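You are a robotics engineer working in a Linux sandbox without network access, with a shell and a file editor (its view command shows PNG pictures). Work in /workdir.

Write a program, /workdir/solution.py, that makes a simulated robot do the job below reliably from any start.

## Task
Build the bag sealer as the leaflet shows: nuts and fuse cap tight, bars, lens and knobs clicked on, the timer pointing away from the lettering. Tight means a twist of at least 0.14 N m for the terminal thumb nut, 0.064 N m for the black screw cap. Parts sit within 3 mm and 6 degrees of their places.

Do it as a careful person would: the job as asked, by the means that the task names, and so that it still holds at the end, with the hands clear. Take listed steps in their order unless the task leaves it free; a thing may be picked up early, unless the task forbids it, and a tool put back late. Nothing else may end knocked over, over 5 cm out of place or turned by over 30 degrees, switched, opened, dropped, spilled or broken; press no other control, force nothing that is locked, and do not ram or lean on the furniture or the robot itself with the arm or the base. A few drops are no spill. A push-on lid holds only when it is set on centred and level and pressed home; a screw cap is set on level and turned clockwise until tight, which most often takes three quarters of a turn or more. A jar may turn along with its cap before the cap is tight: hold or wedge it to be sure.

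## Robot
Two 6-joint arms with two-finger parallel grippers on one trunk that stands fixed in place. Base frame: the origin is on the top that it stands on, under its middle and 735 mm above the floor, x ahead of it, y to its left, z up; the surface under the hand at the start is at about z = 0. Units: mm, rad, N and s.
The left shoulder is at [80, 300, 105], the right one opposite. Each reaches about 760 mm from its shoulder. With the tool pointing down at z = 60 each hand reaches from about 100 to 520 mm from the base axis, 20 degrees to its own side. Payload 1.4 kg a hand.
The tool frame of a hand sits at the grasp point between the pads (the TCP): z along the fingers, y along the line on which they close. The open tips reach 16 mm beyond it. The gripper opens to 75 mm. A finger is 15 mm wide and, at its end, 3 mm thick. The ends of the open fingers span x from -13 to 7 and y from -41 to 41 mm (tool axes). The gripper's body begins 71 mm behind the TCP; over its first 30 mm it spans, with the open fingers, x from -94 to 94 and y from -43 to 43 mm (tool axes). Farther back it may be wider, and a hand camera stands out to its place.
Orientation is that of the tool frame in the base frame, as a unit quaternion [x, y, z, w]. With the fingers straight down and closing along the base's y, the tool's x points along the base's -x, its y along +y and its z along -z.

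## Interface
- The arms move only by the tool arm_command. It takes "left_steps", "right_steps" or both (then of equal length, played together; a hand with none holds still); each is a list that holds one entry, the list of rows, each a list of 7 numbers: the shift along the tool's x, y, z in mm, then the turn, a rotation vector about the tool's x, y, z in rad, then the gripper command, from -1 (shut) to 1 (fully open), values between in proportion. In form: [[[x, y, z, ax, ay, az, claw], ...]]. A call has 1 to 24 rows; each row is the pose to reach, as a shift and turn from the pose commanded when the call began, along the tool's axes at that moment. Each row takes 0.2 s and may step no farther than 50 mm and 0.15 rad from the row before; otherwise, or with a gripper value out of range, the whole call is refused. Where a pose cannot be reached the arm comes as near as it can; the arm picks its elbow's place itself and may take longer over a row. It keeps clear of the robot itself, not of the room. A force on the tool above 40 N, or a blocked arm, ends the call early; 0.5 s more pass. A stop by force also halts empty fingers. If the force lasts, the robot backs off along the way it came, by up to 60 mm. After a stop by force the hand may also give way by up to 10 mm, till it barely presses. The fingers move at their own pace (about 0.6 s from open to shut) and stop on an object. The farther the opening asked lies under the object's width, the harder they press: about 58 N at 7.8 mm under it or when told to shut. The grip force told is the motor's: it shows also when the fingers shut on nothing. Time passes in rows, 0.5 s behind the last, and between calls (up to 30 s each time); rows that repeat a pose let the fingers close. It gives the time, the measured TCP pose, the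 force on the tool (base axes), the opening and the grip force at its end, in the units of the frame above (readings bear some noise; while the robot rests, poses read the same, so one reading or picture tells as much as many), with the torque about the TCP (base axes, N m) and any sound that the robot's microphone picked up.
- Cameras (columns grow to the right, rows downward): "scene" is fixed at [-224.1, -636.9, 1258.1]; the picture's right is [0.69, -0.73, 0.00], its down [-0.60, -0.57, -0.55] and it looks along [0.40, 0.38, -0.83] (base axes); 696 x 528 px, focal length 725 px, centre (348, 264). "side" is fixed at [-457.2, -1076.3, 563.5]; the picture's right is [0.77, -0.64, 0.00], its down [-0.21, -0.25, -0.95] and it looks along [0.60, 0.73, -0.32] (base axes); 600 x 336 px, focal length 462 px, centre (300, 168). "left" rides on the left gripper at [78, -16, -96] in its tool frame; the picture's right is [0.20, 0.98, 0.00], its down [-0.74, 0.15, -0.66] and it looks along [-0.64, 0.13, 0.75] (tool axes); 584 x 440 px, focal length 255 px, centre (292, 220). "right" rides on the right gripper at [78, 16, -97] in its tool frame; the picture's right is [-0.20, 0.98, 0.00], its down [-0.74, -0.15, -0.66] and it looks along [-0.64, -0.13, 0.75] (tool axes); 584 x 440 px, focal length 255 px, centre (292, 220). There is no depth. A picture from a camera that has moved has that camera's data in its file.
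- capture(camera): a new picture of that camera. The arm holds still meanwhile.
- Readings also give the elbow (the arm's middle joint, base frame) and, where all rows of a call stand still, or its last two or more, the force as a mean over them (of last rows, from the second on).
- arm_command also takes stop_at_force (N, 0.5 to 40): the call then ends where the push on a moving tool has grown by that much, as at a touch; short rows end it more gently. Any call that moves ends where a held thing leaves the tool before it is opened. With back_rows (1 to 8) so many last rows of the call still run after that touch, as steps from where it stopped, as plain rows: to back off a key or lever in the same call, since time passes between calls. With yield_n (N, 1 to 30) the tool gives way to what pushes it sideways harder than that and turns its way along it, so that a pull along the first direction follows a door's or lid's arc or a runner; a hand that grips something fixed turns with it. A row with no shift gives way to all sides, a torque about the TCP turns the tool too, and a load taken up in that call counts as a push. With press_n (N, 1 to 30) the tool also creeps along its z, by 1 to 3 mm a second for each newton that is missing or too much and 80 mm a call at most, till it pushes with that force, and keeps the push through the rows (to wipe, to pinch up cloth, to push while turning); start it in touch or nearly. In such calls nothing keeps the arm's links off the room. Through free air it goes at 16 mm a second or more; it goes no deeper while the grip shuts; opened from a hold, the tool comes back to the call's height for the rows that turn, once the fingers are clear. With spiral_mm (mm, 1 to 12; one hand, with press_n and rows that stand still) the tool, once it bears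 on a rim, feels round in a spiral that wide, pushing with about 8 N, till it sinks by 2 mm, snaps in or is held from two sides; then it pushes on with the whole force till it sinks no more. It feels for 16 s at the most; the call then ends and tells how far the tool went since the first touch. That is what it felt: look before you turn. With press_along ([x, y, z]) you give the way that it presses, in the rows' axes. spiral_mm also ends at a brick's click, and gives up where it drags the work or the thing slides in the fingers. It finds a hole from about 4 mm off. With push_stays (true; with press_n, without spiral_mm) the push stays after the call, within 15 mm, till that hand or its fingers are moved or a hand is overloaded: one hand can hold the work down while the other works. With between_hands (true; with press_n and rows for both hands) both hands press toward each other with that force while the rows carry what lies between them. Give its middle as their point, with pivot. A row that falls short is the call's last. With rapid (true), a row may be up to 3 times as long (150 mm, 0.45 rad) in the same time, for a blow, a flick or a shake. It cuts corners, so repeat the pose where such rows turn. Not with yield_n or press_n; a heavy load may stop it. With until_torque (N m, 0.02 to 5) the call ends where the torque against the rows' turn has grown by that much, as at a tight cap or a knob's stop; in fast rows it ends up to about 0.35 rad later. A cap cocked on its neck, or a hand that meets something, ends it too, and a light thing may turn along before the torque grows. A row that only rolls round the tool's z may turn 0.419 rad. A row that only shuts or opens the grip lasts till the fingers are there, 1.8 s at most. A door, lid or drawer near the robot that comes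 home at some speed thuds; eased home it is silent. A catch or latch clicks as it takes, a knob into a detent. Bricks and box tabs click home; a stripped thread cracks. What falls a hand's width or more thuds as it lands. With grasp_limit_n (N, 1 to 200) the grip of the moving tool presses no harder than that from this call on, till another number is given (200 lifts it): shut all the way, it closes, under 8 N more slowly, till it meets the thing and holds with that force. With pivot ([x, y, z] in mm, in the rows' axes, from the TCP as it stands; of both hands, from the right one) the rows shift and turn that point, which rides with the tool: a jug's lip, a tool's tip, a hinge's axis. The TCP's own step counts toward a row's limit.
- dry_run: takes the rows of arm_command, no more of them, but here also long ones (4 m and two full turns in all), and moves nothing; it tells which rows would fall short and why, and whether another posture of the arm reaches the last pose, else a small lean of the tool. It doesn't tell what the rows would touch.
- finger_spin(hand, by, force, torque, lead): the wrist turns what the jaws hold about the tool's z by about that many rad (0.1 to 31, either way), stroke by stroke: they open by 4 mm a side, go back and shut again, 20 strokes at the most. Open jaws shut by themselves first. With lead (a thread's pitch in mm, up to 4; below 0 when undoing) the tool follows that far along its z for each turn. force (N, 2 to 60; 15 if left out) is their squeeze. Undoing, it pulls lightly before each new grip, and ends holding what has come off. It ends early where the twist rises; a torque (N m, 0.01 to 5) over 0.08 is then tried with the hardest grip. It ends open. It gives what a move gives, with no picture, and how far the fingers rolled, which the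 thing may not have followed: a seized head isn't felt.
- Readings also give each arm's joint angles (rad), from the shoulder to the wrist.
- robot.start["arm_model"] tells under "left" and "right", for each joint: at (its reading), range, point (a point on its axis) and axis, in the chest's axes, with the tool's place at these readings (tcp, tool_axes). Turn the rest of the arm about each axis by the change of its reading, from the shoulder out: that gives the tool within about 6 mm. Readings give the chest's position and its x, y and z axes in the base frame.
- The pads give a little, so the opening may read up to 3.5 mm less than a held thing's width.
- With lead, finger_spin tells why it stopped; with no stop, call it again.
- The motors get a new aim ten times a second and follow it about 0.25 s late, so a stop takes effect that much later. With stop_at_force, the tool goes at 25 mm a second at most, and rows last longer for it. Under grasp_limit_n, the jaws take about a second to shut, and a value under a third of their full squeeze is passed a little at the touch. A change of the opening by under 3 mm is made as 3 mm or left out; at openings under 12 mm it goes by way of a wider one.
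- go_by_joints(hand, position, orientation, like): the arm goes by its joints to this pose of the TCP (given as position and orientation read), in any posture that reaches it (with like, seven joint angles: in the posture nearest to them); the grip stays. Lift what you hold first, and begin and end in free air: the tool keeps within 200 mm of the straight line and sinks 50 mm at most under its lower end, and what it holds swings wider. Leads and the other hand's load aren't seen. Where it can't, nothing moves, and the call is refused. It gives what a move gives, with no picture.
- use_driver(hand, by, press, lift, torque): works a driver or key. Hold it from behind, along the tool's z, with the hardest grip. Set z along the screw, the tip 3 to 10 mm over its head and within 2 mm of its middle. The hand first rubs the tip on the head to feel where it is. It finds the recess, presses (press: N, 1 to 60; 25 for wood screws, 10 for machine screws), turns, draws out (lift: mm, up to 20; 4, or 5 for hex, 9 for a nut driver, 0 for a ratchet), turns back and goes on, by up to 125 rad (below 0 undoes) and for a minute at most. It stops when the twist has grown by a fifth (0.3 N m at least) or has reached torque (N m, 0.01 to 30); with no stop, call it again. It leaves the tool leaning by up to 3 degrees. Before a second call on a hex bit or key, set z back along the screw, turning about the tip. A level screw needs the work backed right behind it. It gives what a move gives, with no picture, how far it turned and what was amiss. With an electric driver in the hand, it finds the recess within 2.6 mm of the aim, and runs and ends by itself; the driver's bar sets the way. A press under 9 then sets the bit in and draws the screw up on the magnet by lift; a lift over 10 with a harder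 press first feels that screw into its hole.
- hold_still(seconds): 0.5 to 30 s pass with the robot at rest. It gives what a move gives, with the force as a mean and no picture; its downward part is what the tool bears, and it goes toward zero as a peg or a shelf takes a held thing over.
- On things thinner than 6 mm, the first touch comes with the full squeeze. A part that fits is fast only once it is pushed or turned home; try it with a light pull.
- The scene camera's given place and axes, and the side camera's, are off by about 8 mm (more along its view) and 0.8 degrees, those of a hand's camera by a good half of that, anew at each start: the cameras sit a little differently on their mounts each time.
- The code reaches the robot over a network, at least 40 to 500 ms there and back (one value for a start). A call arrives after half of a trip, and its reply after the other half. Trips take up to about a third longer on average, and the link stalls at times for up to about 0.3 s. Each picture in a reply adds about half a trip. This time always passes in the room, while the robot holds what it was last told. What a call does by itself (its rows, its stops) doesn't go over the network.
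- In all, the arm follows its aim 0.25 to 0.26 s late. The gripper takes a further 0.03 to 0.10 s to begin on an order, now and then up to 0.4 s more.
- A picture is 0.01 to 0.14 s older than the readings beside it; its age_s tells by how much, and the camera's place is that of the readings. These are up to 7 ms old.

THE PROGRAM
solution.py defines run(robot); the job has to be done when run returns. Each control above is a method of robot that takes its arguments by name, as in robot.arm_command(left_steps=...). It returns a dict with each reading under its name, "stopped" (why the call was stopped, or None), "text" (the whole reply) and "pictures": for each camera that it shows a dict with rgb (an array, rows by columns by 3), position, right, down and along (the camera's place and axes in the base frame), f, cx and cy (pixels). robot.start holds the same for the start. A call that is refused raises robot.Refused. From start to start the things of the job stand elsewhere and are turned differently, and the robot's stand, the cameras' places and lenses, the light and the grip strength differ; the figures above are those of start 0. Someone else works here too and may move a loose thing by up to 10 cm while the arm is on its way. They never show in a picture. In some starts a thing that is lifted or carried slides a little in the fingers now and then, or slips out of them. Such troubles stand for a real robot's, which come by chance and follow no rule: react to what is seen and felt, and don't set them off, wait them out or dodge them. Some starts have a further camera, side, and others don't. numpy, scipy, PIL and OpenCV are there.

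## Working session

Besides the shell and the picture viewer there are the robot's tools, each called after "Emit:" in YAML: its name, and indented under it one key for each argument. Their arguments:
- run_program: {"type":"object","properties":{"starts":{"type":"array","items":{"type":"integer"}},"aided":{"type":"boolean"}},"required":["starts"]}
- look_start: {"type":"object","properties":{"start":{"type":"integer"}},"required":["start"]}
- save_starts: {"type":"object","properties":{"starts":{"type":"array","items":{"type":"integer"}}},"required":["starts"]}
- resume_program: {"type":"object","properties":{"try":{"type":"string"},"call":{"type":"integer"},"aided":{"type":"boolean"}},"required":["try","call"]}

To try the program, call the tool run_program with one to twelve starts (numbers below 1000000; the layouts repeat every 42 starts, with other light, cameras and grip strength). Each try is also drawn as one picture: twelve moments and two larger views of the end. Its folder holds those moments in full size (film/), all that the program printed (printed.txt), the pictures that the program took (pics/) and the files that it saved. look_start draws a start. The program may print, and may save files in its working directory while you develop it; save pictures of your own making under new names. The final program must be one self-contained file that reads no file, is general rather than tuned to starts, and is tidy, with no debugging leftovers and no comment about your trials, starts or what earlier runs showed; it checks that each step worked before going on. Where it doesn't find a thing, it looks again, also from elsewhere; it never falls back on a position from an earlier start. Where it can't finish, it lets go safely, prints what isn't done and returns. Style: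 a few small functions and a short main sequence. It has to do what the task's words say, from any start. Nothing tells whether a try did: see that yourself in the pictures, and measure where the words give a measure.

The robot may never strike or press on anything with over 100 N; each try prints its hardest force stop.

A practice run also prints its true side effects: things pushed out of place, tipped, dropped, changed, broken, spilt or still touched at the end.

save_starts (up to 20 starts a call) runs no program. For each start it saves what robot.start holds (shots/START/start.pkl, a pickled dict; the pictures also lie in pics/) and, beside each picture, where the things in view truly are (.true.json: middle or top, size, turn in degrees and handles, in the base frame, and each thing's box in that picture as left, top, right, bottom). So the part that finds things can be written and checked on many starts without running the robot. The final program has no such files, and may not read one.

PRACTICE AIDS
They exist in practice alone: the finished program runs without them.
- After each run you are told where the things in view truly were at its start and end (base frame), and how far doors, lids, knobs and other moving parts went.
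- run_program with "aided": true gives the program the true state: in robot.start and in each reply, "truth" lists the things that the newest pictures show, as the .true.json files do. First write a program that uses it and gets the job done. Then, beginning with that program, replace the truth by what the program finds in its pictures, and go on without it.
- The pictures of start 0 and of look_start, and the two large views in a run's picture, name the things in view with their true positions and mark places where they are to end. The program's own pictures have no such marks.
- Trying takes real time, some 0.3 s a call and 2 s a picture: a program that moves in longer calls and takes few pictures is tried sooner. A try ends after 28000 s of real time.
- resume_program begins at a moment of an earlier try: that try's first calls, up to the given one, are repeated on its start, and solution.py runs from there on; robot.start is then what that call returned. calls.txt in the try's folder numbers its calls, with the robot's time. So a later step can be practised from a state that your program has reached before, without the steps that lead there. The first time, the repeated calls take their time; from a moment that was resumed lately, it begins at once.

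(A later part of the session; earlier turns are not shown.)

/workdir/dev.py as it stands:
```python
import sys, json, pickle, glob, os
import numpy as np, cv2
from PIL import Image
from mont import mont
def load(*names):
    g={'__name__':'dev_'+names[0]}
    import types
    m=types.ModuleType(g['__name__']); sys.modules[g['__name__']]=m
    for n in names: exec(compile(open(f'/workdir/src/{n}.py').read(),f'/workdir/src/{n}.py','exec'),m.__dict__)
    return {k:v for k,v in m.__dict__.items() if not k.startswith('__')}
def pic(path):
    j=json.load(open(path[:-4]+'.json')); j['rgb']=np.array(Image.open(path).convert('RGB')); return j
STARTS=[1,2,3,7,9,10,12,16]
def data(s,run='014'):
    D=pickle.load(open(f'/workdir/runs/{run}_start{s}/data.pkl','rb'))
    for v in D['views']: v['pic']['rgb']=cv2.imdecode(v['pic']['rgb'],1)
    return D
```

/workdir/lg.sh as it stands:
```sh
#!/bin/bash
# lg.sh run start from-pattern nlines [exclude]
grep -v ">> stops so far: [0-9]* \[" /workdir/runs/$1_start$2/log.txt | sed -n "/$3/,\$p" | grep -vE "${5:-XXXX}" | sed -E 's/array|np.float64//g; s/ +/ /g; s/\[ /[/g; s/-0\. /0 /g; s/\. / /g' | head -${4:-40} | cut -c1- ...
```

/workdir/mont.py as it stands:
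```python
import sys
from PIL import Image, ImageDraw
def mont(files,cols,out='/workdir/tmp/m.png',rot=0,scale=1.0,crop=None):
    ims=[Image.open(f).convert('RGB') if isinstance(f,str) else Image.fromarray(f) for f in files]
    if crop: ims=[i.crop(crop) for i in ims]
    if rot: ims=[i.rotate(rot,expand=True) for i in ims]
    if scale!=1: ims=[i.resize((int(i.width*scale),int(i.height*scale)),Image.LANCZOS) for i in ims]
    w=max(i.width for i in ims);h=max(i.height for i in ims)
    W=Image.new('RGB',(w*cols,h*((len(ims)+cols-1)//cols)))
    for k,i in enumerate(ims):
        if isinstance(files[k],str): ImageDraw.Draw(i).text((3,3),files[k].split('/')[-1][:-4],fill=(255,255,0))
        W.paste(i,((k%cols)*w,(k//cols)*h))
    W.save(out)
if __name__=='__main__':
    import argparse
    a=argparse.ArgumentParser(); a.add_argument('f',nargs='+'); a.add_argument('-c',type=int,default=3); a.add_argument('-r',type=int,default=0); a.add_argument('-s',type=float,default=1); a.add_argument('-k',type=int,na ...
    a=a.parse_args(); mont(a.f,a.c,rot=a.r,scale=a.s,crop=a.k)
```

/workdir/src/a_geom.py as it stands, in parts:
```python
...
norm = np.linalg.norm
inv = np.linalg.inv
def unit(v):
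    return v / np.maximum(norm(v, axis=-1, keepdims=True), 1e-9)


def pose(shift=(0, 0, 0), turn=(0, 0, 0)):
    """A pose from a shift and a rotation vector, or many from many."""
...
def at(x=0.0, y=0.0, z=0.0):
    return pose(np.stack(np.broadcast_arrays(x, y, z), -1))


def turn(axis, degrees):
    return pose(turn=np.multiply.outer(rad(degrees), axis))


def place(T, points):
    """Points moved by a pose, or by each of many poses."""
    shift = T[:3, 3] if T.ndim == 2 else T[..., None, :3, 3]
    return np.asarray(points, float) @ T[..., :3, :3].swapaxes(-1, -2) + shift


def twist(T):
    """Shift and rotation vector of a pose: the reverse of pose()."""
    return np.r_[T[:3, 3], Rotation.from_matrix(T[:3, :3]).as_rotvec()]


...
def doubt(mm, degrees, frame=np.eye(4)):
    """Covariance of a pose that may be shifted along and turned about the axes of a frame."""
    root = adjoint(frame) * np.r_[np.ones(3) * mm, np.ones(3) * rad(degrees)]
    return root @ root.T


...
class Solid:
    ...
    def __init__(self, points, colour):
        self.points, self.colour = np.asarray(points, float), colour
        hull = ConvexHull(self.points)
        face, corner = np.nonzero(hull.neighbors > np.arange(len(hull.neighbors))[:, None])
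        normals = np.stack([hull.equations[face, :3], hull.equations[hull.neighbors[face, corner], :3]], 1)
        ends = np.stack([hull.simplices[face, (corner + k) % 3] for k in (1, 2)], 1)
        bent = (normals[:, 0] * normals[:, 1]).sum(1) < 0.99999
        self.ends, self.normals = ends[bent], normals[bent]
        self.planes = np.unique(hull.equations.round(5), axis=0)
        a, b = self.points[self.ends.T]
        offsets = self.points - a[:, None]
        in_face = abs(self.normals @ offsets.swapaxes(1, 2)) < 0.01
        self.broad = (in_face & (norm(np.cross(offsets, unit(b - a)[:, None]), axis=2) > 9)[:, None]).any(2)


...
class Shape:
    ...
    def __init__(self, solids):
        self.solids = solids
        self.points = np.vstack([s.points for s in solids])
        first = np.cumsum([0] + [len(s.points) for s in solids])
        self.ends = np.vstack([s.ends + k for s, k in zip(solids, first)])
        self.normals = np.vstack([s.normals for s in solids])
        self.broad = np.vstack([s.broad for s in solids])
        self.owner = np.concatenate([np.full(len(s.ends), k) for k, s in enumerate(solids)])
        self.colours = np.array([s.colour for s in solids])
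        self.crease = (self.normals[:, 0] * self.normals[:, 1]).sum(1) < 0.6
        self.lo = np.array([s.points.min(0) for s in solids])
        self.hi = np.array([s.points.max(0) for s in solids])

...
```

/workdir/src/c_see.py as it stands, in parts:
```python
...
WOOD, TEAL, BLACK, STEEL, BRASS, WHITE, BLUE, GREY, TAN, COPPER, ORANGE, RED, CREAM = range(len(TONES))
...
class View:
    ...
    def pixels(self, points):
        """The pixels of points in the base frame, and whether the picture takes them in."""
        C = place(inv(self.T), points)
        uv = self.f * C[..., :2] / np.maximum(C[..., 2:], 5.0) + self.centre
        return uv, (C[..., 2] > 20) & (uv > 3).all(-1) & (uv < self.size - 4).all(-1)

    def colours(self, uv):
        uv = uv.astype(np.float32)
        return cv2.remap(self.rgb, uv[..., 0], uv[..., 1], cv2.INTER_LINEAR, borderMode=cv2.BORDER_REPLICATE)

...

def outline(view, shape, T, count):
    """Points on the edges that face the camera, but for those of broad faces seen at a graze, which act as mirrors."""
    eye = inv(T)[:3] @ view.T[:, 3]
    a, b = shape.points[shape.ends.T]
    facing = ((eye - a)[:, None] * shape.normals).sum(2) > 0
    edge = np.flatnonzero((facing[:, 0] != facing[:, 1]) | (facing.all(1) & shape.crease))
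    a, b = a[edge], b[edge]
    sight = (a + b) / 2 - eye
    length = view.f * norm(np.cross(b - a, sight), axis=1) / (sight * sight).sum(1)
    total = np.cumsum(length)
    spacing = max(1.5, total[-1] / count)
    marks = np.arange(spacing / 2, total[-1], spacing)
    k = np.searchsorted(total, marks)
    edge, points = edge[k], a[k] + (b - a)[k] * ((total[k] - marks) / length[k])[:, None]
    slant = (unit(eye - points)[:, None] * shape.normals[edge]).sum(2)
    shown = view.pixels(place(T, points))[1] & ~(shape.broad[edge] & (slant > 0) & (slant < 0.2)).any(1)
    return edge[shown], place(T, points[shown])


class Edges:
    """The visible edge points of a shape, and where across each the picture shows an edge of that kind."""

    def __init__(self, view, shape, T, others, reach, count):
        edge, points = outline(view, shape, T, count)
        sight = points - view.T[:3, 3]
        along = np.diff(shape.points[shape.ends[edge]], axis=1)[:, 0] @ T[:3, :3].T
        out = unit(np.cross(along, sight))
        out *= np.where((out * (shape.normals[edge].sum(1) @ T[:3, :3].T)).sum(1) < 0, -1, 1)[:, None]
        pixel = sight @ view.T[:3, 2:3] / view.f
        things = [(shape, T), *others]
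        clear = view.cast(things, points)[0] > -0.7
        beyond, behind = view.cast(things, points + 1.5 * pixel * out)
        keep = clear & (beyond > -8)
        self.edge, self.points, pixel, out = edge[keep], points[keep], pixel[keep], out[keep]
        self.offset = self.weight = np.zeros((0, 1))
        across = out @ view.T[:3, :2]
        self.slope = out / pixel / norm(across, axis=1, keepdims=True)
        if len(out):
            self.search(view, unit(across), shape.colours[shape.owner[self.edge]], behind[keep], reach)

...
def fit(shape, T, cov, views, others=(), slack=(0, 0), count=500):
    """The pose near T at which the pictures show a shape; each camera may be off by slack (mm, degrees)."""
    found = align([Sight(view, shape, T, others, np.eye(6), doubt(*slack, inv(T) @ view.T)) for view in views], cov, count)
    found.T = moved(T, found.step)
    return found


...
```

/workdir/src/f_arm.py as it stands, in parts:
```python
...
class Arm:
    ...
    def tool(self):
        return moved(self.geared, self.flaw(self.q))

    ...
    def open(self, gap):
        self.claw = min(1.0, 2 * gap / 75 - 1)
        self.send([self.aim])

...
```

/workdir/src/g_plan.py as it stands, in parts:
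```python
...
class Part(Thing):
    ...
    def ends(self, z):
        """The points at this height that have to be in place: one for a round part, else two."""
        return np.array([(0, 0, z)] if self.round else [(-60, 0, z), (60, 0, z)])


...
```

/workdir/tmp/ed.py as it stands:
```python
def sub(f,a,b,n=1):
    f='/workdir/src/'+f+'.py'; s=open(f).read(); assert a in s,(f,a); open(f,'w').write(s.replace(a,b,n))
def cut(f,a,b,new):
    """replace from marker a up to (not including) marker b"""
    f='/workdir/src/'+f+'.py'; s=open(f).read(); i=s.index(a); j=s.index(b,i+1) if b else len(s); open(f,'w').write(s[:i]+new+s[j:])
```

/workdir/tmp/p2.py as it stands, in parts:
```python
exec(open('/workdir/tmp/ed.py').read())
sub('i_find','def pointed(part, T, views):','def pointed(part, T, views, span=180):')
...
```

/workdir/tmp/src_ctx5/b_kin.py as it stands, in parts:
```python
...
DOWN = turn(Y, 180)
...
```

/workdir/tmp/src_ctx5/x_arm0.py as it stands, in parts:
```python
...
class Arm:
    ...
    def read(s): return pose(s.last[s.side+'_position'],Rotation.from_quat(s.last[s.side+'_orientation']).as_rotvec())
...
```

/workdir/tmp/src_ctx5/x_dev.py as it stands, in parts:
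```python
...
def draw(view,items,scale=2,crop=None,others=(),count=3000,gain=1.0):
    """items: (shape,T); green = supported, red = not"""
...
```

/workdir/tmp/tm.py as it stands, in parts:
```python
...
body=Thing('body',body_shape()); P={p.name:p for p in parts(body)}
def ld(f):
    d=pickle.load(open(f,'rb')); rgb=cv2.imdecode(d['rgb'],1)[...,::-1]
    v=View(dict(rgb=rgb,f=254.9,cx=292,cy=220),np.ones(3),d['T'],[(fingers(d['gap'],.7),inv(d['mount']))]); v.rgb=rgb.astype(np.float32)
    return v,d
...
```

```bash
cd /workdir && ls runs/025_start3/*m_lever* | head -12; python3 sn.py $(ls runs/025_start3/*m_lever* | sed -n '4p;8p') -w 300 -s 1 -c 2; cat sn.py
```

```text
runs/025_start3/s132_m_lever.pkl
runs/025_start3/s133_m_lever.pkl
runs/025_start3/s134_m_lever.pkl
runs/025_start3/s135_m_lever.pkl
runs/025_start3/s136_m_lever.pkl
runs/025_start3/s137_m_lever.pkl
runs/025_start3/s138_m_lever.pkl
runs/025_start3/s139_m_lever.pkl
runs/025_start3/s140_m_lever.pkl
runs/025_start3/s141_m_lever.pkl
runs/025_start3/s142_m_lever.pkl
runs/025_start3/s143_m_lever.pkl
import sys; sys.path.insert(0,'/workdir')
from dev import *
globals().update(load('a_geom','c_see','d_models','x_dev'))
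def show(f,w=110,scale=2,plain=False):
    d=pickle.load(open(f,'rb')); rgb=cv2.imdecode(d['rgb'],1)[...,::-1]
    v=View(dict(rgb=rgb,f=254.9,cx=292,cy=220),np.ones(3),d['T'],[(fingers(d['gap'],.7),inv(d['mount']))]); v.rgb=rgb.astype(np.float32)
    items=[(SHAPES.get(n) or body_shape(),T) for n,T in d['items']]
    sh,T=items[0]; c=place(T,(sh.points.min(0)+sh.points.max(0))/2)
    im=draw(v,[] if plain else items,scale,around(v,c,w),others=items); cv2.putText(im,f.split('/')[-2][-4:]+' '+f.split('/')[-1][:-4],(2,12),0,.45,(255,255,0)); return im
if __name__=='__main__':
    import argparse
    a=argparse.ArgumentParser(); a.add_argument('f',nargs='+'); a.add_argument('-c',type=int,default=4); a.add_argument('-w',type=int,default=100); a.add_argument('-s',type=int,default=2); a.add_argument('-p',action='store_true')
    a=a.parse_args(); mont([show(f,a.w,a.s,a.p) for f in a.f],a.c)
```

View /workdir/tmp/m.png

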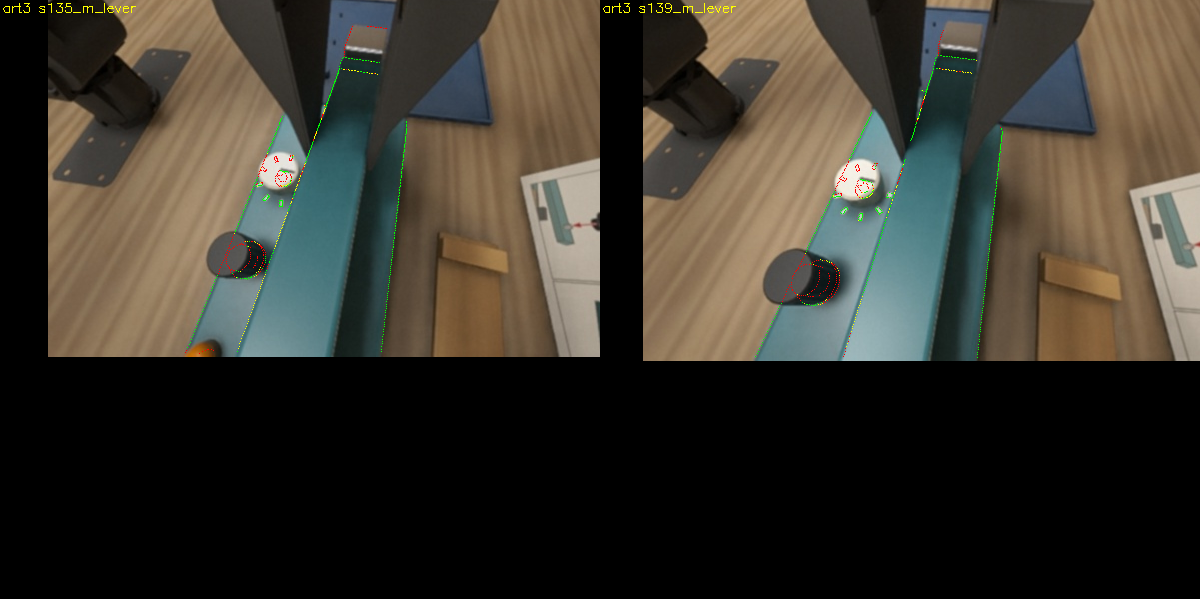

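```bash
cd /workdir && cat tmp/tm.py | head -30; cat dev.py | head -40; cat tmp/ed.py
```

```text
import sys; sys.path.insert(0,'/workdir')
from dev import *
import time
globals().update(load('a_geom','b_kin','c_see','d_models','e_cal','f_arm','g_plan','h_cell','i_find'))
np.set_printoptions(suppress=True,precision=1,linewidth=200)
body=Thing('body',body_shape()); P={p.name:p for p in parts(body)}
def ld(f):
    d=pickle.load(open(f,'rb')); rgb=cv2.imdecode(d['rgb'],1)[...,::-1]
    v=View(dict(rgb=rgb,f=254.9,cx=292,cy=220),np.ones(3),d['T'],[(fingers(d['gap'],.7),inv(d['mount']))]); v.rgb=rgb.astype(np.float32)
    return v,d
if __name__=='__main__':
  p=P['timer']
  for s in range(4):
    for f in sorted(glob.glob(f'runs/023_start{s}/s*_timer.pkl')):
        v,d=ld(f); T=d['items'][0][1]; t=time.time()
        F=fit(p.shape,T,doubt((2,2,2),(1,1,.01),pose(p.middle)),[v],[(body.shape,d['items'][1][1])] if len(d['items'])>1 else [])
        U=pointed(p,F.T,[v]); print(s,f[-16:],'%.2f'%F.support,F.step[:3],'yaw %.0f'%np.degrees(twist(inv(T)@U)[5]),'%.2fs'%(time.time()-t))
import sys, json, pickle, glob, os
import numpy as np, cv2
from PIL import Image
from mont import mont
def load(*names):
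    g={'__name__':'dev_'+names[0]}
    import types
    m=types.ModuleType(g['__name__']); sys.modules[g['__name__']]=m
    for n in names: exec(compile(open(f'/workdir/src/{n}.py').read(),f'/workdir/src/{n}.py','exec'),m.__dict__)
    return {k:v for k,v in m.__dict__.items() if not k.startswith('__')}
def pic(path):
    j=json.load(open(path[:-4]+'.json')); j['rgb']=np.array(Image.open(path).convert('RGB')); return j
STARTS=[1,2,3,7,9,10,12,16]
def data(s,run='014'):
    D=pickle.load(open(f'/workdir/runs/{run}_start{s}/data.pkl','rb'))
    for v in D['views']: v['pic']['rgb']=cv2.imdecode(v['pic']['rgb'],1)
    return D
def sub(f,a,b,n=1):
    f='/workdir/src/'+f+'.py'; s=open(f).read(); assert a in s,(f,a); open(f,'w').write(s.replace(a,b,n))
def cut(f,a,b,new):
    """replace from marker a up to (not including) marker b"""
    f='/workdir/src/'+f+'.py'; s=open(f).read(); i=s.index(a); j=s.index(b,i+1) if b else len(s); open(f,'w').write(s[:i]+new+s[j:])
```

```bash
cd /workdir && cat > tmp/tl.py <<'E'
exec(open('/workdir/tmp/tm.py').read().split("if __name__")[0])
DEG=np.r_[1,1,1,57.3,57.3,57.3]
name=sys.argv[1]; p=P[name]
for s in sys.argv[2:]:
  F=sorted(glob.glob(f'runs/025_start{s}/s*m_{name}.pkl'))
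  for f in F[1:8:2]:
    v,d=ld(f); tool=d['T']@inv(d['mount']); H=inv(tool)@d['items'][0][1]
    g=min(p.grips,key=lambda g:norm(twist(g.tool@H)*[1,1,1,100,100,100])+50*0)
    g=min([(g,S) for g in p.grips for S in p.symmetries[:2]],key=lambda gs:norm(twist(gs[0].tool@H@gs[1])*[1,1,1,100,100,100]))[0]
    c=place(H,g.contact); ax=H[:3,1]*np.sign(H[1,1])
    H0=pose(c*[1,0,1],np.cross(ax,Y))@pose(-c)@H; pads=pose(c*[1,0,1])
    cov=doubt((1.5,.2,1.5),(1,2,.7),inv(H0)@pads)
    r=fit(p.shape,tool@H0,cov,[v],[(body.shape,d['items'][1][1])])
    print(s,f[-16:],'logged',twist(inv(pads)@H@inv(H0)@pads)*DEG,'now %.2f'%r.support,twist(inv(pads)@inv(tool)@r.T@inv(H0)@pads)*DEG)
E
python3 tmp/tl.py lever 3 6 7 8 10; python3 tmp/tl.py insulator 2 3 6 7
python3 - <<'E'
exec(open('/workdir/tmp/ed.py').read())
sub('a_geom',"self.broad = (in_face & (norm(np.cross(offsets, unit(b - a)[:, None]), axis=2) > 9)[:, None]).any(2)",
 "self.breadth = (in_face * norm(np.cross(offsets, unit(b - a)[:, None]), axis=2)[:, None]).max(2)")
sub('a_geom',"self.broad = np.vstack([s.broad for s in solids])","self.breadth = np.vstack([s.breadth for s in solids])")
sub('c_see',"    shown = view.pixels(place(T, points))[1] & ~(shape.broad[edge] & (slant > 0) & (slant < 0.2)).any(1)\n",
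"    mirror = (shape.breadth[edge] > 9) & (slant * shape.breadth[edge] > 1) & (slant < 0.2) & (slant[:, ::-1] < 0)\n    shown = view.pixels(place(T, points))[1] & ~mirror.any(1)\n")
sub('c_see',"but for those of broad faces seen at a graze","but for the far ones of broad faces seen at a graze")
E
echo; python3 tmp/tl.py lever 3 6 7 8 10; python3 tmp/tl.py insulator 2 3 6 7
```

```text
3 s133_m_lever.pkl logged [-0.  -0.7 -0.   0.   0.   1.1] now 0.49 [-1.7 -0.4  3.  -0.1 -2.6  1.1]
3 s135_m_lever.pkl logged [ 0.  -0.7  0.   0.  -0.   1. ] now 0.48 [-1.8 -0.4  3.   0.1 -2.4  1. ]
3 s137_m_lever.pkl logged [ 0.  -0.7  0.   0.2 -0.   0.9] now 0.48 [-1.7 -0.4  2.9  0.  -2.6  1. ]
3 s139_m_lever.pkl logged [ 0.  -0.5  0.   0.5 -0.   0.5] now 0.45 [-0.6 -0.2  1.4 -0.2 -1.1  0.7]
6 s202_m_lever.pkl logged [-0.  -0.   0.  -0.1 -0.  -0. ] now 0.62 [ 0.1  0.   0.1 -0.3  0.1  0. ]
6 s204_m_lever.pkl logged [ 0.  -0.   0.  -0.  -0.  -0.1] now 0.69 [ 0.1 -0.1 -0.2  0.   0.  -0.1]
6 s206_m_lever.pkl logged [-0. -0.  0. -0. -0. -0.] now 0.67 [ 0.1 -0.1 -0.2  0.   0.1 -0.1]
6 s208_m_lever.pkl logged [-0.   0.  -0.   0.2  0.  -0.1] now 0.69 [-0.1  0.   0.1  0.5 -0.  -0.1]
7 s187_m_lever.pkl logged [-0.  -0.2 -0.  -0.3  0.   0.4] now 0.72 [-1.5 -0.1  0.3 -0.2  0.7  0.3]
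7 s192_m_lever.pkl logged [-0.  -0.3 -0.   0.   0.   0.7] now 0.54 [-0.5 -0.1  0.9 -0.  -0.4  0.8]
7 s194_m_lever.pkl logged [-0.  -0.3  0.  -0.2 -0.   0.5] now 0.53 [-0.4 -0.1  0.7  0.  -0.4  0.6]
7 s196_m_lever.pkl logged [-0.  -0.3  0.  -0.1  0.   0.4] now 0.54 [-0.5 -0.1  0.8 -0.  -0.4  0.5]
8 s154_m_lever.pkl logged [ 0.   0.   0.  -0.7 -0.   0.1] now 0.71 [-0.2  0.   0.2 -0.6 -0.4  0.2]
8 s156_m_lever.pkl logged [-0.  -0.   0.   0.2 -0.   0. ] now 0.69 [ 0.1 -0.   0.   0.1  0.2 -0.1]
8 s158_m_lever.pkl logged [ 0.   0.  -0.   0.1 -0.   0.1] now 0.65 [ 0.  -0.  -0.1  0.   0.1  0.1]
8 s160_m_lever.pkl logged [ 0.  -0.1  0.  -0.1 -0.  -0.2] now 0.71 [ 0.  -0.   0.2  0.3  0.2 -0.2]
10 s153_m_lever.pkl logged [-0.  -0.1  0.   1.2 -0.   0.2] now 0.73 [-0.1  0.   0.4  1.4 -0.3  0.3]
10 s155_m_lever.pkl logged [-0.  -0.1 -0.  -0.  -0.   0.2] now 0.67 [-0.2  0.   0.5  0.4 -0.4  0.3]
10 s157_m_lever.pkl logged [ 0.  -0.1  0.   0.4  0.   0.3] now 0.67 [-0.2  0.   0.3  0.5 -0.3  0.4]
10 s159_m_lever.pkl logged [-0.  -0.1 -0.  -0.1  0.   0.3] now 0.65 [-0.3  0.   0.5  0.3 -0.5  0.4]
2 _m_insulator.pkl logged [ 0.   0.2 -0.   0.3  0.   0.4] now 0.68 [ 0.1  0.1 -0.4  0.2  0.   0.4]
2 _m_insulator.pkl logged [ 0.   0.2 -0.   0.6  0.   0. ] now 0.69 [ 0.1  0.1 -0.4  0.3  0.4 -0. ]
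2 _m_insulator.pkl logged [-0.   0.2 -0.   0.1  0.  -0.1] now 0.69 [ 0.   0.1 -0.1  0.1  0.  -0.1]
2 _m_insulator.pkl logged [ 0.   0.1  0.  -0.2 -0.   0. ] now 0.68 [ 0.2  0.  -0.3 -0.2  0.1 -0. ]
3 _m_insulator.pkl logged [ 0.  -0.1 -0.   1.  -0.   0.1] now 0.53 [-0.  -0.   0.1  1.2 -0.1  0.1]
3 _m_insulator.pkl logged [ 0. -0. -0.  1. -0.  0.] now 0.62 [ 0.   0.1 -0.1  0.9  0.  -0.1]
6 _m_insulator.pkl logged [-0.   0.4 -0.   2.2 -0.   0.5] now 0.60 [-0.   0.4  0.1  2.2  0.   0.4]
6 _m_insulator.pkl logged [-0.   0.1 -0.   1.3 -0.   0.2] now 0.73 [-0.   0.1  0.   1.1  0.   0.2]
6 _m_insulator.pkl logged [0.  0.2 0.  1.2 0.  0.1] now 0.72 [ 0.   0.2 -0.   1.2  0.1  0.1]
6 _m_insulator.pkl logged [-0.   0.1  0.   0.4  0.   0.3] now 0.70 [-0.2  0.2  0.2  0.2 -0.1  0.4]
7 _m_insulator.pkl logged [-0.   0.1 -0.   0.9 -0.   0.2] now 0.77 [-0.   0.2  0.2  0.7 -0.   0.3]
7 _m_insulator.pkl logged [-0.   0.1  0.   1.2 -0.   0.2] now 0.74 [-0.   0.1  0.1  1.  -0.   0.2]

3 s133_m_lever.pkl logged [-0.  -0.7 -0.   0.   0.   1.1] now 0.52 [-1.2 -0.4  3.   0.3 -2.9  1.2]
3 s135_m_lever.pkl logged [ 0.  -0.7  0.   0.  -0.   1. ] now 0.50 [-1.1 -0.4  3.   0.5 -3.   1.2]
3 s137_m_lever.pkl logged [ 0.  -0.7  0.   0.2 -0.   0.9] now 0.51 [-1.  -0.5  2.7  0.6 -2.9  1.1]
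3 s139_m_lever.pkl logged [ 0.  -0.5  0.   0.5 -0.   0.5] now 0.49 [-0.7 -0.2  1.   0.1 -0.8  0.7]
6 s202_m_lever.pkl logged [-0.  -0.   0.  -0.1 -0.  -0. ] now 0.59 [ 0.3 -0.1 -0.4 -0.4  0.2 -0. ]
6 s204_m_lever.pkl logged [ 0.  -0.   0.  -0.  -0.  -0.1] now 0.64 [ 0.3 -0.2 -0.8 -0.   0.1 -0.2]
6 s206_m_lever.pkl logged [-0. -0.  0. -0. -0. -0.] now 0.62 [ 0.3 -0.2 -0.5  0.3  0.2 -0.2]
6 s208_m_lever.pkl logged [-0.   0.  -0.   0.2  0.  -0.1] now 0.67 [ 0.6 -0.3 -1.1 -0.4  0.3  0. ]
7 s187_m_lever.pkl logged [-0.  -0.2 -0.  -0.3  0.   0.4] now 0.77 [-1.5 -0.1  0.3 -0.3  0.7  0.3]
7 s192_m_lever.pkl logged [-0.  -0.3 -0.   0.   0.   0.7] now 0.58 [-0.7 -0.1  1.  -0.2 -0.4  0.8]
7 s194_m_lever.pkl logged [-0.  -0.3  0.  -0.2 -0.   0.5] now 0.57 [-0.5 -0.   0.8 -0.2 -0.4  0.7]
7 s196_m_lever.pkl logged [-0.  -0.3  0.  -0.1  0.   0.4] now 0.58 [-0.5 -0.1  0.9 -0.2 -0.4  0.5]
8 s154_m_lever.pkl logged [ 0.   0.   0.  -0.7 -0.   0.1] now 0.65 [ 0.2  0.   0.1 -0.6  0.5 -0.1]
8 s156_m_lever.pkl logged [-0.  -0.   0.   0.2 -0.   0. ] now 0.62 [-0.1 -0.1 -0.   0.1 -0.2  0.1]
8 s158_m_lever.pkl logged [ 0.   0.  -0.   0.1 -0.   0.1] now 0.65 [ 0.8 -0.1 -0.2 -0.   1.7 -0.5]
8 s160_m_lever.pkl logged [ 0.  -0.1  0.  -0.1 -0.  -0.2] now 0.65 [-0.1 -0.1  0.1  0.5 -0.1 -0.2]
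10 s153_m_lever.pkl logged [-0.  -0.1  0.   1.2 -0.   0.2] now 0.66 [ 1.4 -0.1 -0.6 -0.6  2.9 -0.5]
10 s155_m_lever.pkl logged [-0.  -0.1 -0.  -0.  -0.   0.2] now 0.61 [ 0.6 -0.1  0.1  0.6  1.3 -0.3]
10 s157_m_lever.pkl logged [ 0.  -0.1  0.   0.4  0.   0.3] now 0.61 [ 0.7 -0.1 -0.4 -0.1  1.5 -0.1]
10 s159_m_lever.pkl logged [-0.  -0.1 -0.  -0.1  0.   0.3] now 0.63 [ 1.3  0.2  0.8 -0.6  2.9 -0.6]
2 _m_insulator.pkl logged [ 0.   0.2 -0.   0.3  0.   0.4] now 0.64 [ 0.4 -0.2 -1.2 -0.7  0.4  0.3]
2 _m_insulator.pkl logged [ 0.   0.2 -0.   0.6  0.   0. ] now 0.68 [ 0.2  0.1 -0.6  0.1  0.6 -0.1]
2 _m_insulator.pkl logged [-0.   0.2 -0.   0.1  0.  -0.1] now 0.68 [ 0.1  0.1 -0.2  0.3  0.1 -0.2]
2 _m_insulator.pkl logged [ 0.   0.1  0.  -0.2 -0.   0. ] now 0.65 [ 0.3  0.  -0.3 -0.   0.2 -0.1]
3 _m_insulator.pkl logged [ 0.  -0.1 -0.   1.  -0.   0.1] now 0.50 [ 0.1 -0.2 -0.4  0.5  0.2  0.1]
3 _m_insulator.pkl logged [ 0. -0. -0.  1. -0.  0.] now 0.62 [ 0.1 -0.1 -0.6  0.4  0.3 -0.1]
6 _m_insulator.pkl logged [-0.   0.4 -0.   2.2 -0.   0.5] now 0.57 [-0.1  0.4  0.3  1.7 -0.   0.1]
6 _m_insulator.pkl logged [-0.   0.1 -0.   1.3 -0.   0.2] now 0.67 [ 0.2  0.1 -0.4  0.2  0.2  0.3]
6 _m_insulator.pkl logged [0.  0.2 0.  1.2 0.  0.1] now 0.67 [ 0.3  0.1 -0.7  0.4  0.4  0.2]
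6 _m_insulator.pkl logged [-0.   0.1  0.   0.4  0.   0.3] now 0.65 [ 1.1 -0.2 -1.7 -0.2  0.9  0.2]
7 _m_insulator.pkl logged [-0.   0.1 -0.   0.9 -0.   0.2] now 0.72 [-0.1  0.2  0.5  1.7 -0.2  0.2]
7 _m_insulator.pkl logged [-0.   0.1  0.   1.2 -0.   0.2] now 0.71 [ 0.1  0.  -0.2  0.8  0.2  0.1]
```

```bash
cd /workdir && python3 - <<'E'
exec(open('/workdir/tmp/ed.py').read())
sub('a_geom',"self.breadth = (in_face * norm(np.cross(offsets, unit(b - a)[:, None]), axis=2)[:, None]).max(2)","self.broad = (in_face & (norm(np.cross(offsets, unit(b - a)[:, None]), axis=2) > 9)[:, None]).any(2)")
sub('a_geom',"self.breadth = np.vstack([s.breadth for s in solids])","self.broad = np.vstack([s.broad for s in solids])")
sub('c_see',"    mirror = (shape.breadth[edge] > 9) & (slant * shape.breadth[edge] > 1) & (slant < 0.2) & (slant[:, ::-1] < 0)\n    shown = view.pixels(place(T, points))[1] & ~mirror.any(1)\n","    shown = view.pixels(place(T, points))[1] & ~(shape.broad[edge] & (slant > 0) & (slant < 0.2)).any(1)\n")
sub('c_see',"but for the far ones of broad faces seen at a graze","but for those of broad faces seen at a graze")
E
cat > tmp/tl2.py <<'E'
exec(open('/workdir/tmp/tm.py').read().split("if __name__")[0])
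globals().update({k:v for k,v in load('a_geom','c_see','d_models','x_dev').items() if k in('draw','around')})
DEG=np.r_[1,1,1,57.3,57.3,57.3]
p=P['lever']; ims=[]
for f in ['runs/025_start3/s132_m_lever.pkl','runs/025_start3/s136_m_lever.pkl']:
    v,d=ld(f); tool=d['T']@inv(d['mount']); H=inv(tool)@d['items'][0][1]
    c=place(H,[60,0,3.5]); ax=H[:3,1]*np.sign(H[1,1]); print(c,twist(H@DOWN)*DEG)
    H0=pose(c*[1,0,1],np.cross(ax,Y))@pose(-c)@H; pads=pose(c*[1,0,1]); R=[]
    for dz in (-8,-4,0,4,8):
      for sw in (-8,-4,0,4):
        r=fit(p.shape,tool@pads@at(0,0,dz)@turn(Y,sw)@inv(pads)@H0,doubt((2,.1,2),(.5,2,.2),inv(H0)@pads),[v],[(body.shape,d['items'][1][1])])
        R.append(r); print(dz,sw,'%.2f'%r.support,twist(inv(pads)@inv(tool)@r.T@inv(H0)@pads)*DEG)
    b=max(R,key=lambda r:r.support)
    ims+=[draw(v,[(p.shape,T)],3,(220,0,420,200)) for T in (tool@H,b.T)]
mont(ims,2)
E
python3 tmp/tl2.py; grep -n "def draw" -A6 src/x_dev.py; grep -n "def around" -A4 src/x_dev.py; ./lg.sh 025 3 "^== lever" 14 "settled"
```

```text
[-1.6 -0.7 10.6] [ -61.6   -1.7   12.3    2.8   -0.  -179. ]
-8 -8 0.65 [-11.   -0.3   1.   -0.5  -0.2   0.8]
-8 -4 0.64 [-11.   -0.3   1.1  -0.5  -0.1   0.8]
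-8 0 0.64 [-11.5  -0.3   1.2  -0.4   0.    0.7]
-8 4 0.61 [-6.5 -0.2  1.9 -0.1  1.9  0.4]
-4 -8 0.65 [-11.   -0.2   1.3  -0.4  -0.4   0.9]
-4 -4 0.65 [-11.5  -0.2   1.4  -0.5  -0.1   0.8]
-4 0 0.59 [-6.3 -0.2  2.1 -0.3  1.5  0.5]
-4 4 0.58 [-6.1 -0.1  2.1 -0.1  2.   0.4]
0 -8 0.64 [-11.5  -0.2   1.6  -0.3  -0.4   0.9]
0 -4 0.60 [-6.1 -0.1  2.2 -0.2  1.2  0.6]
0 0 0.59 [-6.3 -0.1  2.2 -0.2  1.5  0.5]
0 4 0.58 [-5.4 -0.1  2.5 -0.2  2.7  0.2]
4 -8 0.62 [-6.5 -0.1  2.5  0.1  0.9  0.6]
4 -4 0.59 [-6.2 -0.1  2.4 -0.   1.1  0.6]
4 0 0.58 [-5.3 -0.1  2.6 -0.2  2.2  0.4]
4 4 0.55 [ 0.9  0.   3.2 -0.   4.2 -0.1]
8 -8 0.60 [-6.3 -0.   2.7  0.2  0.8  0.7]
8 -4 0.58 [-5.5 -0.   2.7 -0.   1.7  0.5]
8 0 0.55 [0.2 0.1 3.3 0.1 3.6 0.1]
8 4 0.59 [ 4.2  0.1  4.   0.1  6.2 -0.5]
[-1.5 -0.7 10.8] [ -61.6   -1.7   12.4    2.8    0.3 -179. ]
-8 -8 0.17 [ 0.3  0.  -8.7  0.  -9.4 -0.1]
-8 -4 0.26 [ 0.8 -0.  -2.8  0.  -3.7 -0.2]
-8 0 0.45 [-11.1  -0.2   1.   -0.4  -0.    0.7]
-8 4 0.40 [-5.6 -0.2  1.7 -0.1  2.4  0.3]
-4 -8 0.23 [ 1.5  0.  -3.5  0.  -5.8  0. ]
-4 -4 0.44 [-9.7 -0.2  2.2 -0.3 -2.   0.6]
-4 0 0.42 [-5.  -0.1  3.3 -0.1 -0.2  0.3]
-4 4 0.42 [-5.8 -0.1  2.  -0.1  2.3  0.2]
0 -8 0.45 [-9.8 -0.2  2.5 -0.3 -2.3  0.7]
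0 -4 0.44 [-5.1 -0.1  3.6 -0.2 -0.7  0.4]
0 0 0.43 [-5.2 -0.1  3.6 -0.1  0.1  0.2]
0 4 0.41 [-5.8 -0.1  3.6  0.   0.6  0.1]
4 -8 0.45 [-4.8 -0.1  3.8  0.  -1.1  0.5]
4 -4 0.43 [-5.3 -0.1  3.8 -0.1 -0.5  0.4]
4 0 0.43 [-5.5 -0.1  3.9 -0.1  0.2  0.2]
4 4 0.35 [ 1.4  0.   4.7  0.   2.  -0.2]
8 -8 0.36 [-4.7 -0.   4.4  0.  -1.9  0.5]
8 -4 0.43 [-5.5 -0.   4.1 -0.  -0.3  0.4]
8 0 0.37 [-1.3  0.   4.6 -0.   0.9  0.1]
8 4 0.36 [ 5.8  0.1  6.   0.1  4.4 -0.6]
3:def draw(view,items,scale=2,crop=None,others=(),count=3000,gain=1.0):
4-    """items: (shape,T); green = supported, red = not"""
5-    im=cv2.resize(np.clip(view.rgb*gain,0,255).astype(np.uint8),None,fx=scale,fy=scale,interpolation=cv2.INTER_CUBIC)
6-    for shape,T in items:
7-        e=Edges(view,shape,T,list(others),3,count)
8-        if not len(e.points): continue
9-        w=e.pull(np.zeros(len(e.points)),.8)[1]
16:def around(view,point,w,h=None):
17-    u,v=view.pixels(np.array(point,float))[0]; h=h or w
18-    u=np.clip(u,0,584); v=np.clip(v,0,440)
19-    return (int(u-w),int(v-h),int(u+w),int(v+h))
20-def refine(build,par,free,obs,blurs,prior=2.0,count=1200,verbose=True,inner=8):
== lever t 2075.2 cpu 247
plan lever left take 1.2 on 1.0 direct 2.2 spots 0 contact [60 0 3.5] tilt 0.0 inset 7
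 see h40 [72.5] [-1.7 -1.1 0.5 -0.1 0 0 ] miss [-0.5 1.3 38 -0.1 -0.1 0.2]
 see h14 [72.1 71.2] [-0.8 -0.9 1.1 -0.1 0.2 -0.1] miss [0.7 0.3 14.1 0.1 -0.2 -0.3]
 see h0 [71.6 70.3 64.3] [-0.4 -1.4 1.1 -0.2 0.1 -0.1] miss [0.7 1.3 0.3 -0.1 0 0.2]
 gap 25.5 width 25.4 57.5
 measure 0.64 [-1.3 -0.7 3.3 0 -1.8 1 ]
 locate 0.73 [1.4 1.9 0.9 0.1 0.1 0.4]
 measure 0.58 [-1.2 -0.7 3.5 0 -1.8 1.1]
 locate 0.74 [0.1 -0.4 -0.4 0.2 0 0.2]
 measure 0.55 [-1.1 -0.7 3.5 0.2 -1.8 1 ]
 miss [5.3 1.5 0.7 4.8 0.5 3.8] tilt 1.5 t 2101.3
 locate 0.72 [-0.6 -0.1 -0.1 0.3 -0.1 -0.1]
 measure 0.56 [-1.3 -0.7 3.4 0 -1.8 1 ]
```

View /workdir/tmp/m.png

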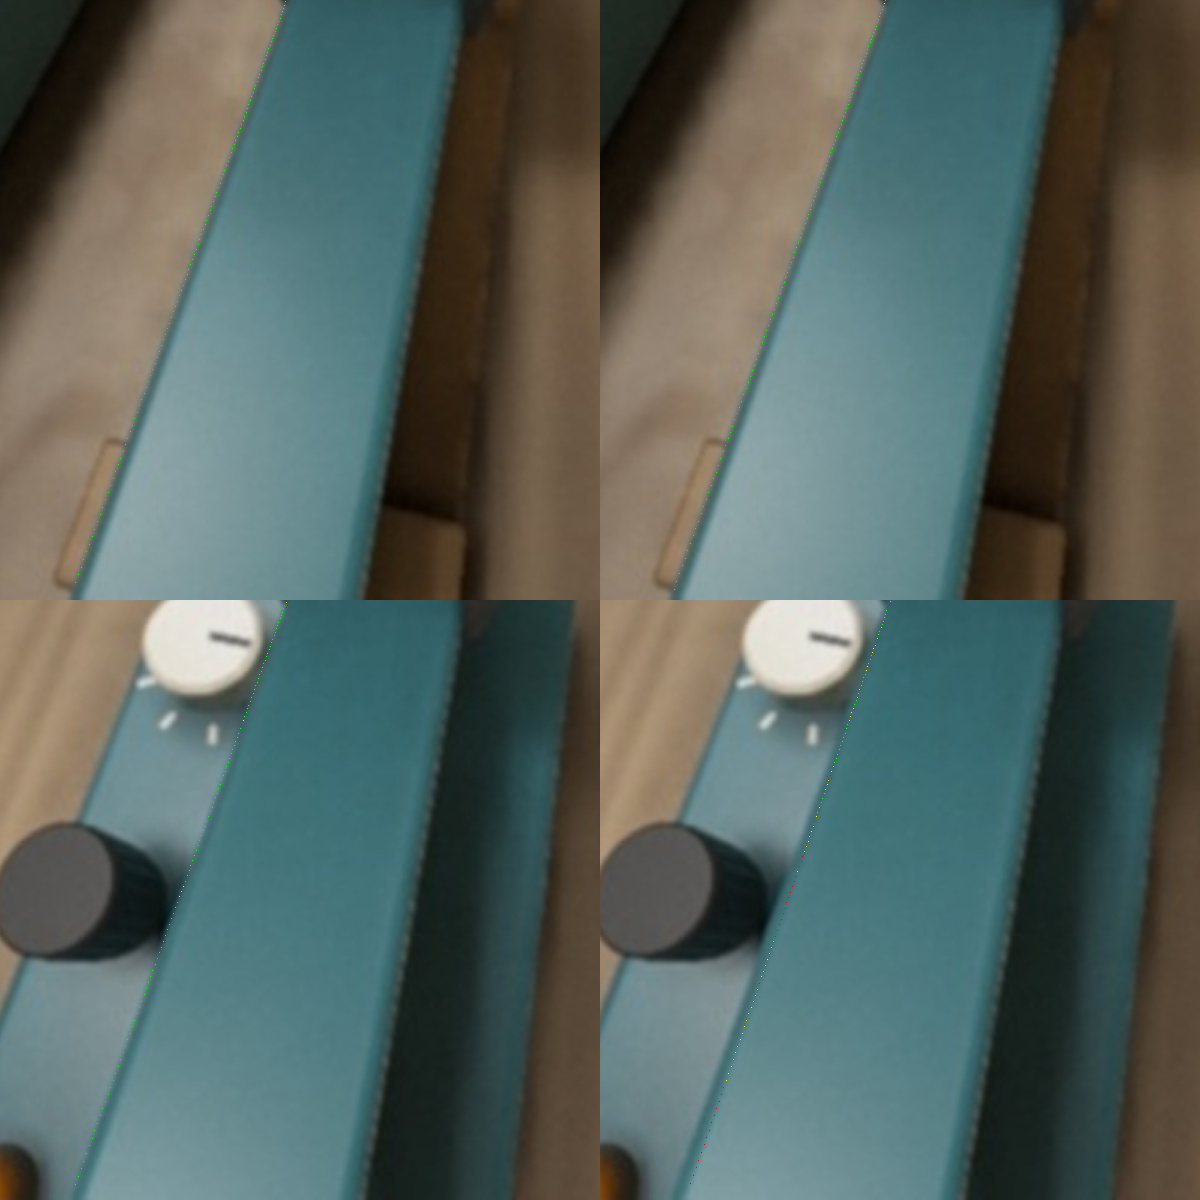

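```bash
cd /workdir && cp src/c_see.py tmp/c_see_025.py && python3 - <<'E'
exec(open('/workdir/tmp/ed.py').read())
cut('c_see','def outline(','class Edges:','''def outline(view, shape, T, count):
    """Points on the edges that face the camera. Broad faces at a graze act as mirrors: painted ones end the shape, others are left out."""
    eye = inv(T)[:3] @ view.T[:, 3]
    a, b = shape.points[shape.ends.T]
    height = ((eye - a)[:, None] * shape.normals).sum(2)
    painted = (shape.colours[shape.owner] == TEAL)[:, None]
    facing = height > 0.2 * norm(eye - (a + b) / 2, axis=1, keepdims=True) * (shape.broad & painted)
    edge = np.flatnonzero((facing[:, 0] != facing[:, 1]) | (facing.all(1) & shape.crease))
    a, b = a[edge], b[edge]
    sight = (a + b) / 2 - eye
    length = view.f * norm(np.cross(b - a, sight), axis=1) / (sight * sight).sum(1)
    total = np.cumsum(length)
    spacing = max(1.5, total[-1] / count)
    marks = np.arange(spacing / 2, total[-1], spacing)
    k = np.searchsorted(total, marks)
    edge, points = edge[k], a[k] + (b - a)[k] * ((total[k] - marks) / length[k])[:, None]
    slant = height[edge] / norm(eye - points, axis=1, keepdims=True)
    mirror = shape.broad[edge] & (slant > 0) & (slant < 0.2)
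    shown = view.pixels(place(T, points))[1] & ~(mirror & (facing | ~painted)[edge]).any(1)
    return edge[shown], place(T, points[shown]), mirror.any(1)[shown]


''')
sub('c_see','edge, points = outline(view','edge, points, mirror = outline(view')
sub('c_see',"shape.colours[shape.owner[self.edge]], behind[keep], reach)","shape.colours[shape.owner[self.edge]], np.where(mirror, WOOD, behind)[keep], reach)")
E
python3 tmp/tl.py lever 3 6 7 8 10; sed -i 's/(220,0,420,200)/(270,10,420,160)/; s/for T in (tool@H,b.T)\],/XX/; s/T)\],3,/T)],4,/' tmp/tl2.py; python3 tmp/tl2.py | awk 'NR%2==0'
```

```text
3 s133_m_lever.pkl logged [-0.  -0.7 -0.   0.   0.   1.1] now 0.51 [-2.7 -0.6  1.6 -1.3 -0.4  0.4]
3 s135_m_lever.pkl logged [ 0.  -0.7  0.   0.  -0.   1. ] now 0.50 [-2.6 -0.6  1.8 -0.9 -0.5  0.4]
3 s137_m_lever.pkl logged [ 0.  -0.7  0.   0.2 -0.   0.9] now 0.52 [-2.5 -0.6  1.5 -1.  -0.5  0.4]
3 s139_m_lever.pkl logged [ 0.  -0.5  0.   0.5 -0.   0.5] now 0.48 [-1.8 -0.4 -0.3 -1.   1.5 -0.1]
6 s202_m_lever.pkl logged [-0.  -0.   0.  -0.1 -0.  -0. ] now 0.62 [ 0.2 -0.1 -0.3 -0.6  0.1  0.1]
6 s204_m_lever.pkl logged [ 0.  -0.   0.  -0.  -0.  -0.1] now 0.65 [ 0.2 -0.1 -0.3  0.1  0.  -0.1]
6 s206_m_lever.pkl logged [-0. -0.  0. -0. -0. -0.] now 0.63 [ 0.2 -0.2 -0.4 -0.1  0.1 -0. ]
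6 s208_m_lever.pkl logged [-0.   0.  -0.   0.2  0.  -0.1] now 0.65 [ 0.3 -0.2 -0.8 -0.2  0.1  0. ]
7 s187_m_lever.pkl logged [-0.  -0.2 -0.  -0.3  0.   0.4] now 0.76 [-1.2 -0.3 -0.2 -0.8  1.1  0.1]
7 s192_m_lever.pkl logged [-0.  -0.3 -0.   0.   0.   0.7] now 0.60 [-0.6 -0.3  0.2 -0.7  0.2  0.7]
7 s194_m_lever.pkl logged [-0.  -0.3  0.  -0.2 -0.   0.5] now 0.57 [-0.6 -0.3  0.2 -0.5  0.2  0.5]
7 s196_m_lever.pkl logged [-0.  -0.3  0.  -0.1  0.   0.4] now 0.58 [-0.6 -0.3  0.2 -0.6  0.2  0.4]
8 s154_m_lever.pkl logged [ 0.   0.   0.  -0.7 -0.   0.1] now 0.67 [ 0.1 -0.  -0.1 -1.1  0.1  0. ]
8 s156_m_lever.pkl logged [-0.  -0.   0.   0.2 -0.   0. ] now 0.64 [ 0.3 -0.1 -0.3 -0.2  0.6 -0.2]
8 s158_m_lever.pkl logged [ 0.   0.  -0.   0.1 -0.   0.1] now 0.61 [ 0.7 -0.1 -0.2 -0.1  1.6 -0.5]
8 s160_m_lever.pkl logged [ 0.  -0.1  0.  -0.1 -0.  -0.2] now 0.64 [ 0.5 -0.1 -0.1 -0.   1.1 -0.6]
10 s153_m_lever.pkl logged [-0.  -0.1  0.   1.2 -0.   0.2] now 0.65 [ 0.8 -0.4 -1.2 -0.1  1.5 -0.1]
10 s155_m_lever.pkl logged [-0.  -0.1 -0.  -0.  -0.   0.2] now 0.64 [ 1.4  0.1  0.4 -0.4  3.  -0.7]
10 s157_m_lever.pkl logged [ 0.  -0.1  0.   0.4  0.   0.3] now 0.60 [ 1.1 -0.1 -0.6 -0.7  2.3 -0.3]
10 s159_m_lever.pkl logged [-0.  -0.1 -0.  -0.1  0.   0.3] now 0.64 [ 1.2  0.2  0.6 -1.   2.6 -0.4]
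-8 -8 0.61 [-12.4  -0.5  -0.2  -1.7   1.6   0.3]
-8 0 0.62 [-13.1  -0.5   0.2  -1.2   2.    0.2]
-4 -8 0.63 [-12.2  -0.5  -0.2  -1.7   1.6   0.4]
-4 0 0.58 [-7.9 -0.3  1.2 -0.9  3.   0. ]
0 -8 0.62 [-12.5  -0.5  -0.   -1.7   1.8   0.3]
0 0 0.59 [-7.9 -0.3  1.3 -1.   3.1  0. ]
4 -8 0.59 [-7.4 -0.4  1.1 -1.3  2.8  0.2]
4 0 0.62 [-5.9 -0.3  1.7 -1.   3.5  0. ]
8 -8 0.60 [-7.3 -0.3  1.2 -1.3  2.9  0.1]
8 0 0.57 [ 0.3 -0.1  2.4 -0.8  4.6 -0.2]
[-1.5 -0.7 10.8] [ -61.6   -1.7   12.4    2.8    0.3 -179. ]
-8 -4 0.40 [-0.  -0.2 -2.7 -0.5 -3.2 -0.2]
-8 4 0.48 [-6.6 -0.3  1.6 -0.5  3.4 -0. ]
-4 -4 0.54 [-11.2  -0.4   1.3  -1.   -0.2   0.1]
-4 4 0.49 [-6.5 -0.3  1.4 -0.4  3.4 -0.1]
0 -4 0.45 [-5.3 -0.3  2.6 -0.9  0.6  0. ]
0 4 0.50 [-5.9 -0.2  3.  -0.2  1.5 -0.1]
4 -4 0.49 [-5.7 -0.3  3.  -0.9  1.1 -0. ]
4 4 0.45 [ 1.1 -0.1  4.2 -0.3  2.7 -0.3]
8 -4 0.49 [-5.9 -0.2  3.2 -0.9  1.3 -0.1]
8 4 0.44 [ 6.3  0.   5.8 -0.1  4.4 -0.5]
```

```bash
cd /workdir && sed -i 's/F\[1:8:2\]/F[::3][:12]/' tmp/tl.py; python3 tmp/tl.py lever 8 10 | cut -c1-18,58-
```

```text
8 s153_m_lever.pkl now 0.72 [ 0.5 -0.1 -0.2  0.1  1.2 -0.4]
8 s156_m_lever.pkl now 0.64 [ 0.3 -0.1 -0.3 -0.2  0.6 -0.2]
8 s159_m_lever.pkl now 0.65 [ 0.6 -0.1 -0.2 -1.   1.3 -0.5]
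8 s162_m_lever.pkl now 0.60 [ 0.4 -0.2 -0.1 -0.2  0.8 -0.5]
8 s165_m_lever.pkl now 0.56 [ 0.6 -0.2 -0.3 -0.4  1.1 -0.4]
8 s168_m_lever.pkl now 0.64 [ 0.2 -0.2 -0.1  0.1  0.4 -0.3]
8 s171_m_lever.pkl now 0.65 [ 1.1 -0.1  0.   0.4  2.  -0.8]
8 s174_m_lever.pkl now 0.64 [ 1.  -0.1 -0.1 -0.4  1.7 -0.7]
8 s181_m_lever.pkl now 0.62 [ 0.1  0.2 -0.2  0.6  0.1 -0.2]
8 s184_m_lever.pkl now 0.62 [ 0.   0.2 -0.1  0.6 -0.  -0.3]
8 s187_m_lever.pkl now 0.64 [-0.1  0.2 -0.   0.5  0.1 -0.1]
10 s152_m_lever.pk] now 0.70 [ 0.8 -0.2 -0.2 -0.7  1.5 -0.3]
10 s155_m_lever.pk] now 0.64 [ 1.4  0.1  0.4 -0.4  3.  -0.7]
10 s158_m_lever.pk] now 0.64 [ 1.8  0.2  0.5 -0.6  4.  -0.7]
10 s161_m_lever.pk] now 0.63 [ 1.2 -0.2 -0.7 -0.6  2.3 -0.2]
10 s164_m_lever.pk] now 0.60 [ 2.1  0.1  0.1 -0.6  4.4 -0.8]
10 s167_m_lever.pk] now 0.61 [ 1.4 -0.2 -0.6 -1.2  2.7 -0.2]
10 s170_m_lever.pk] now 0.63 [ 1.  -0.1 -0.2 -1.3  2.  -0.2]
10 s173_m_lever.pk] now 0.55 [ 1.2 -0.2 -0.6  0.2  2.2 -0.1]
10 s176_m_lever.pk] now 0.61 [ 1.3 -0.3 -1.1 -0.4  2.2 -0.1]
10 s179_m_lever.pk] now 0.60 [ 1.3 -0.2 -0.7 -0.   2.1 -0.1]
10 s182_m_lever.pk] now 0.60 [ 1.3 -0.3 -1.2 -0.7  2.1 -0.1]
10 s185_m_lever.pk] now 0.56 [ 1.5 -0.2 -0.7 -0.2  2.7 -0.1]
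```

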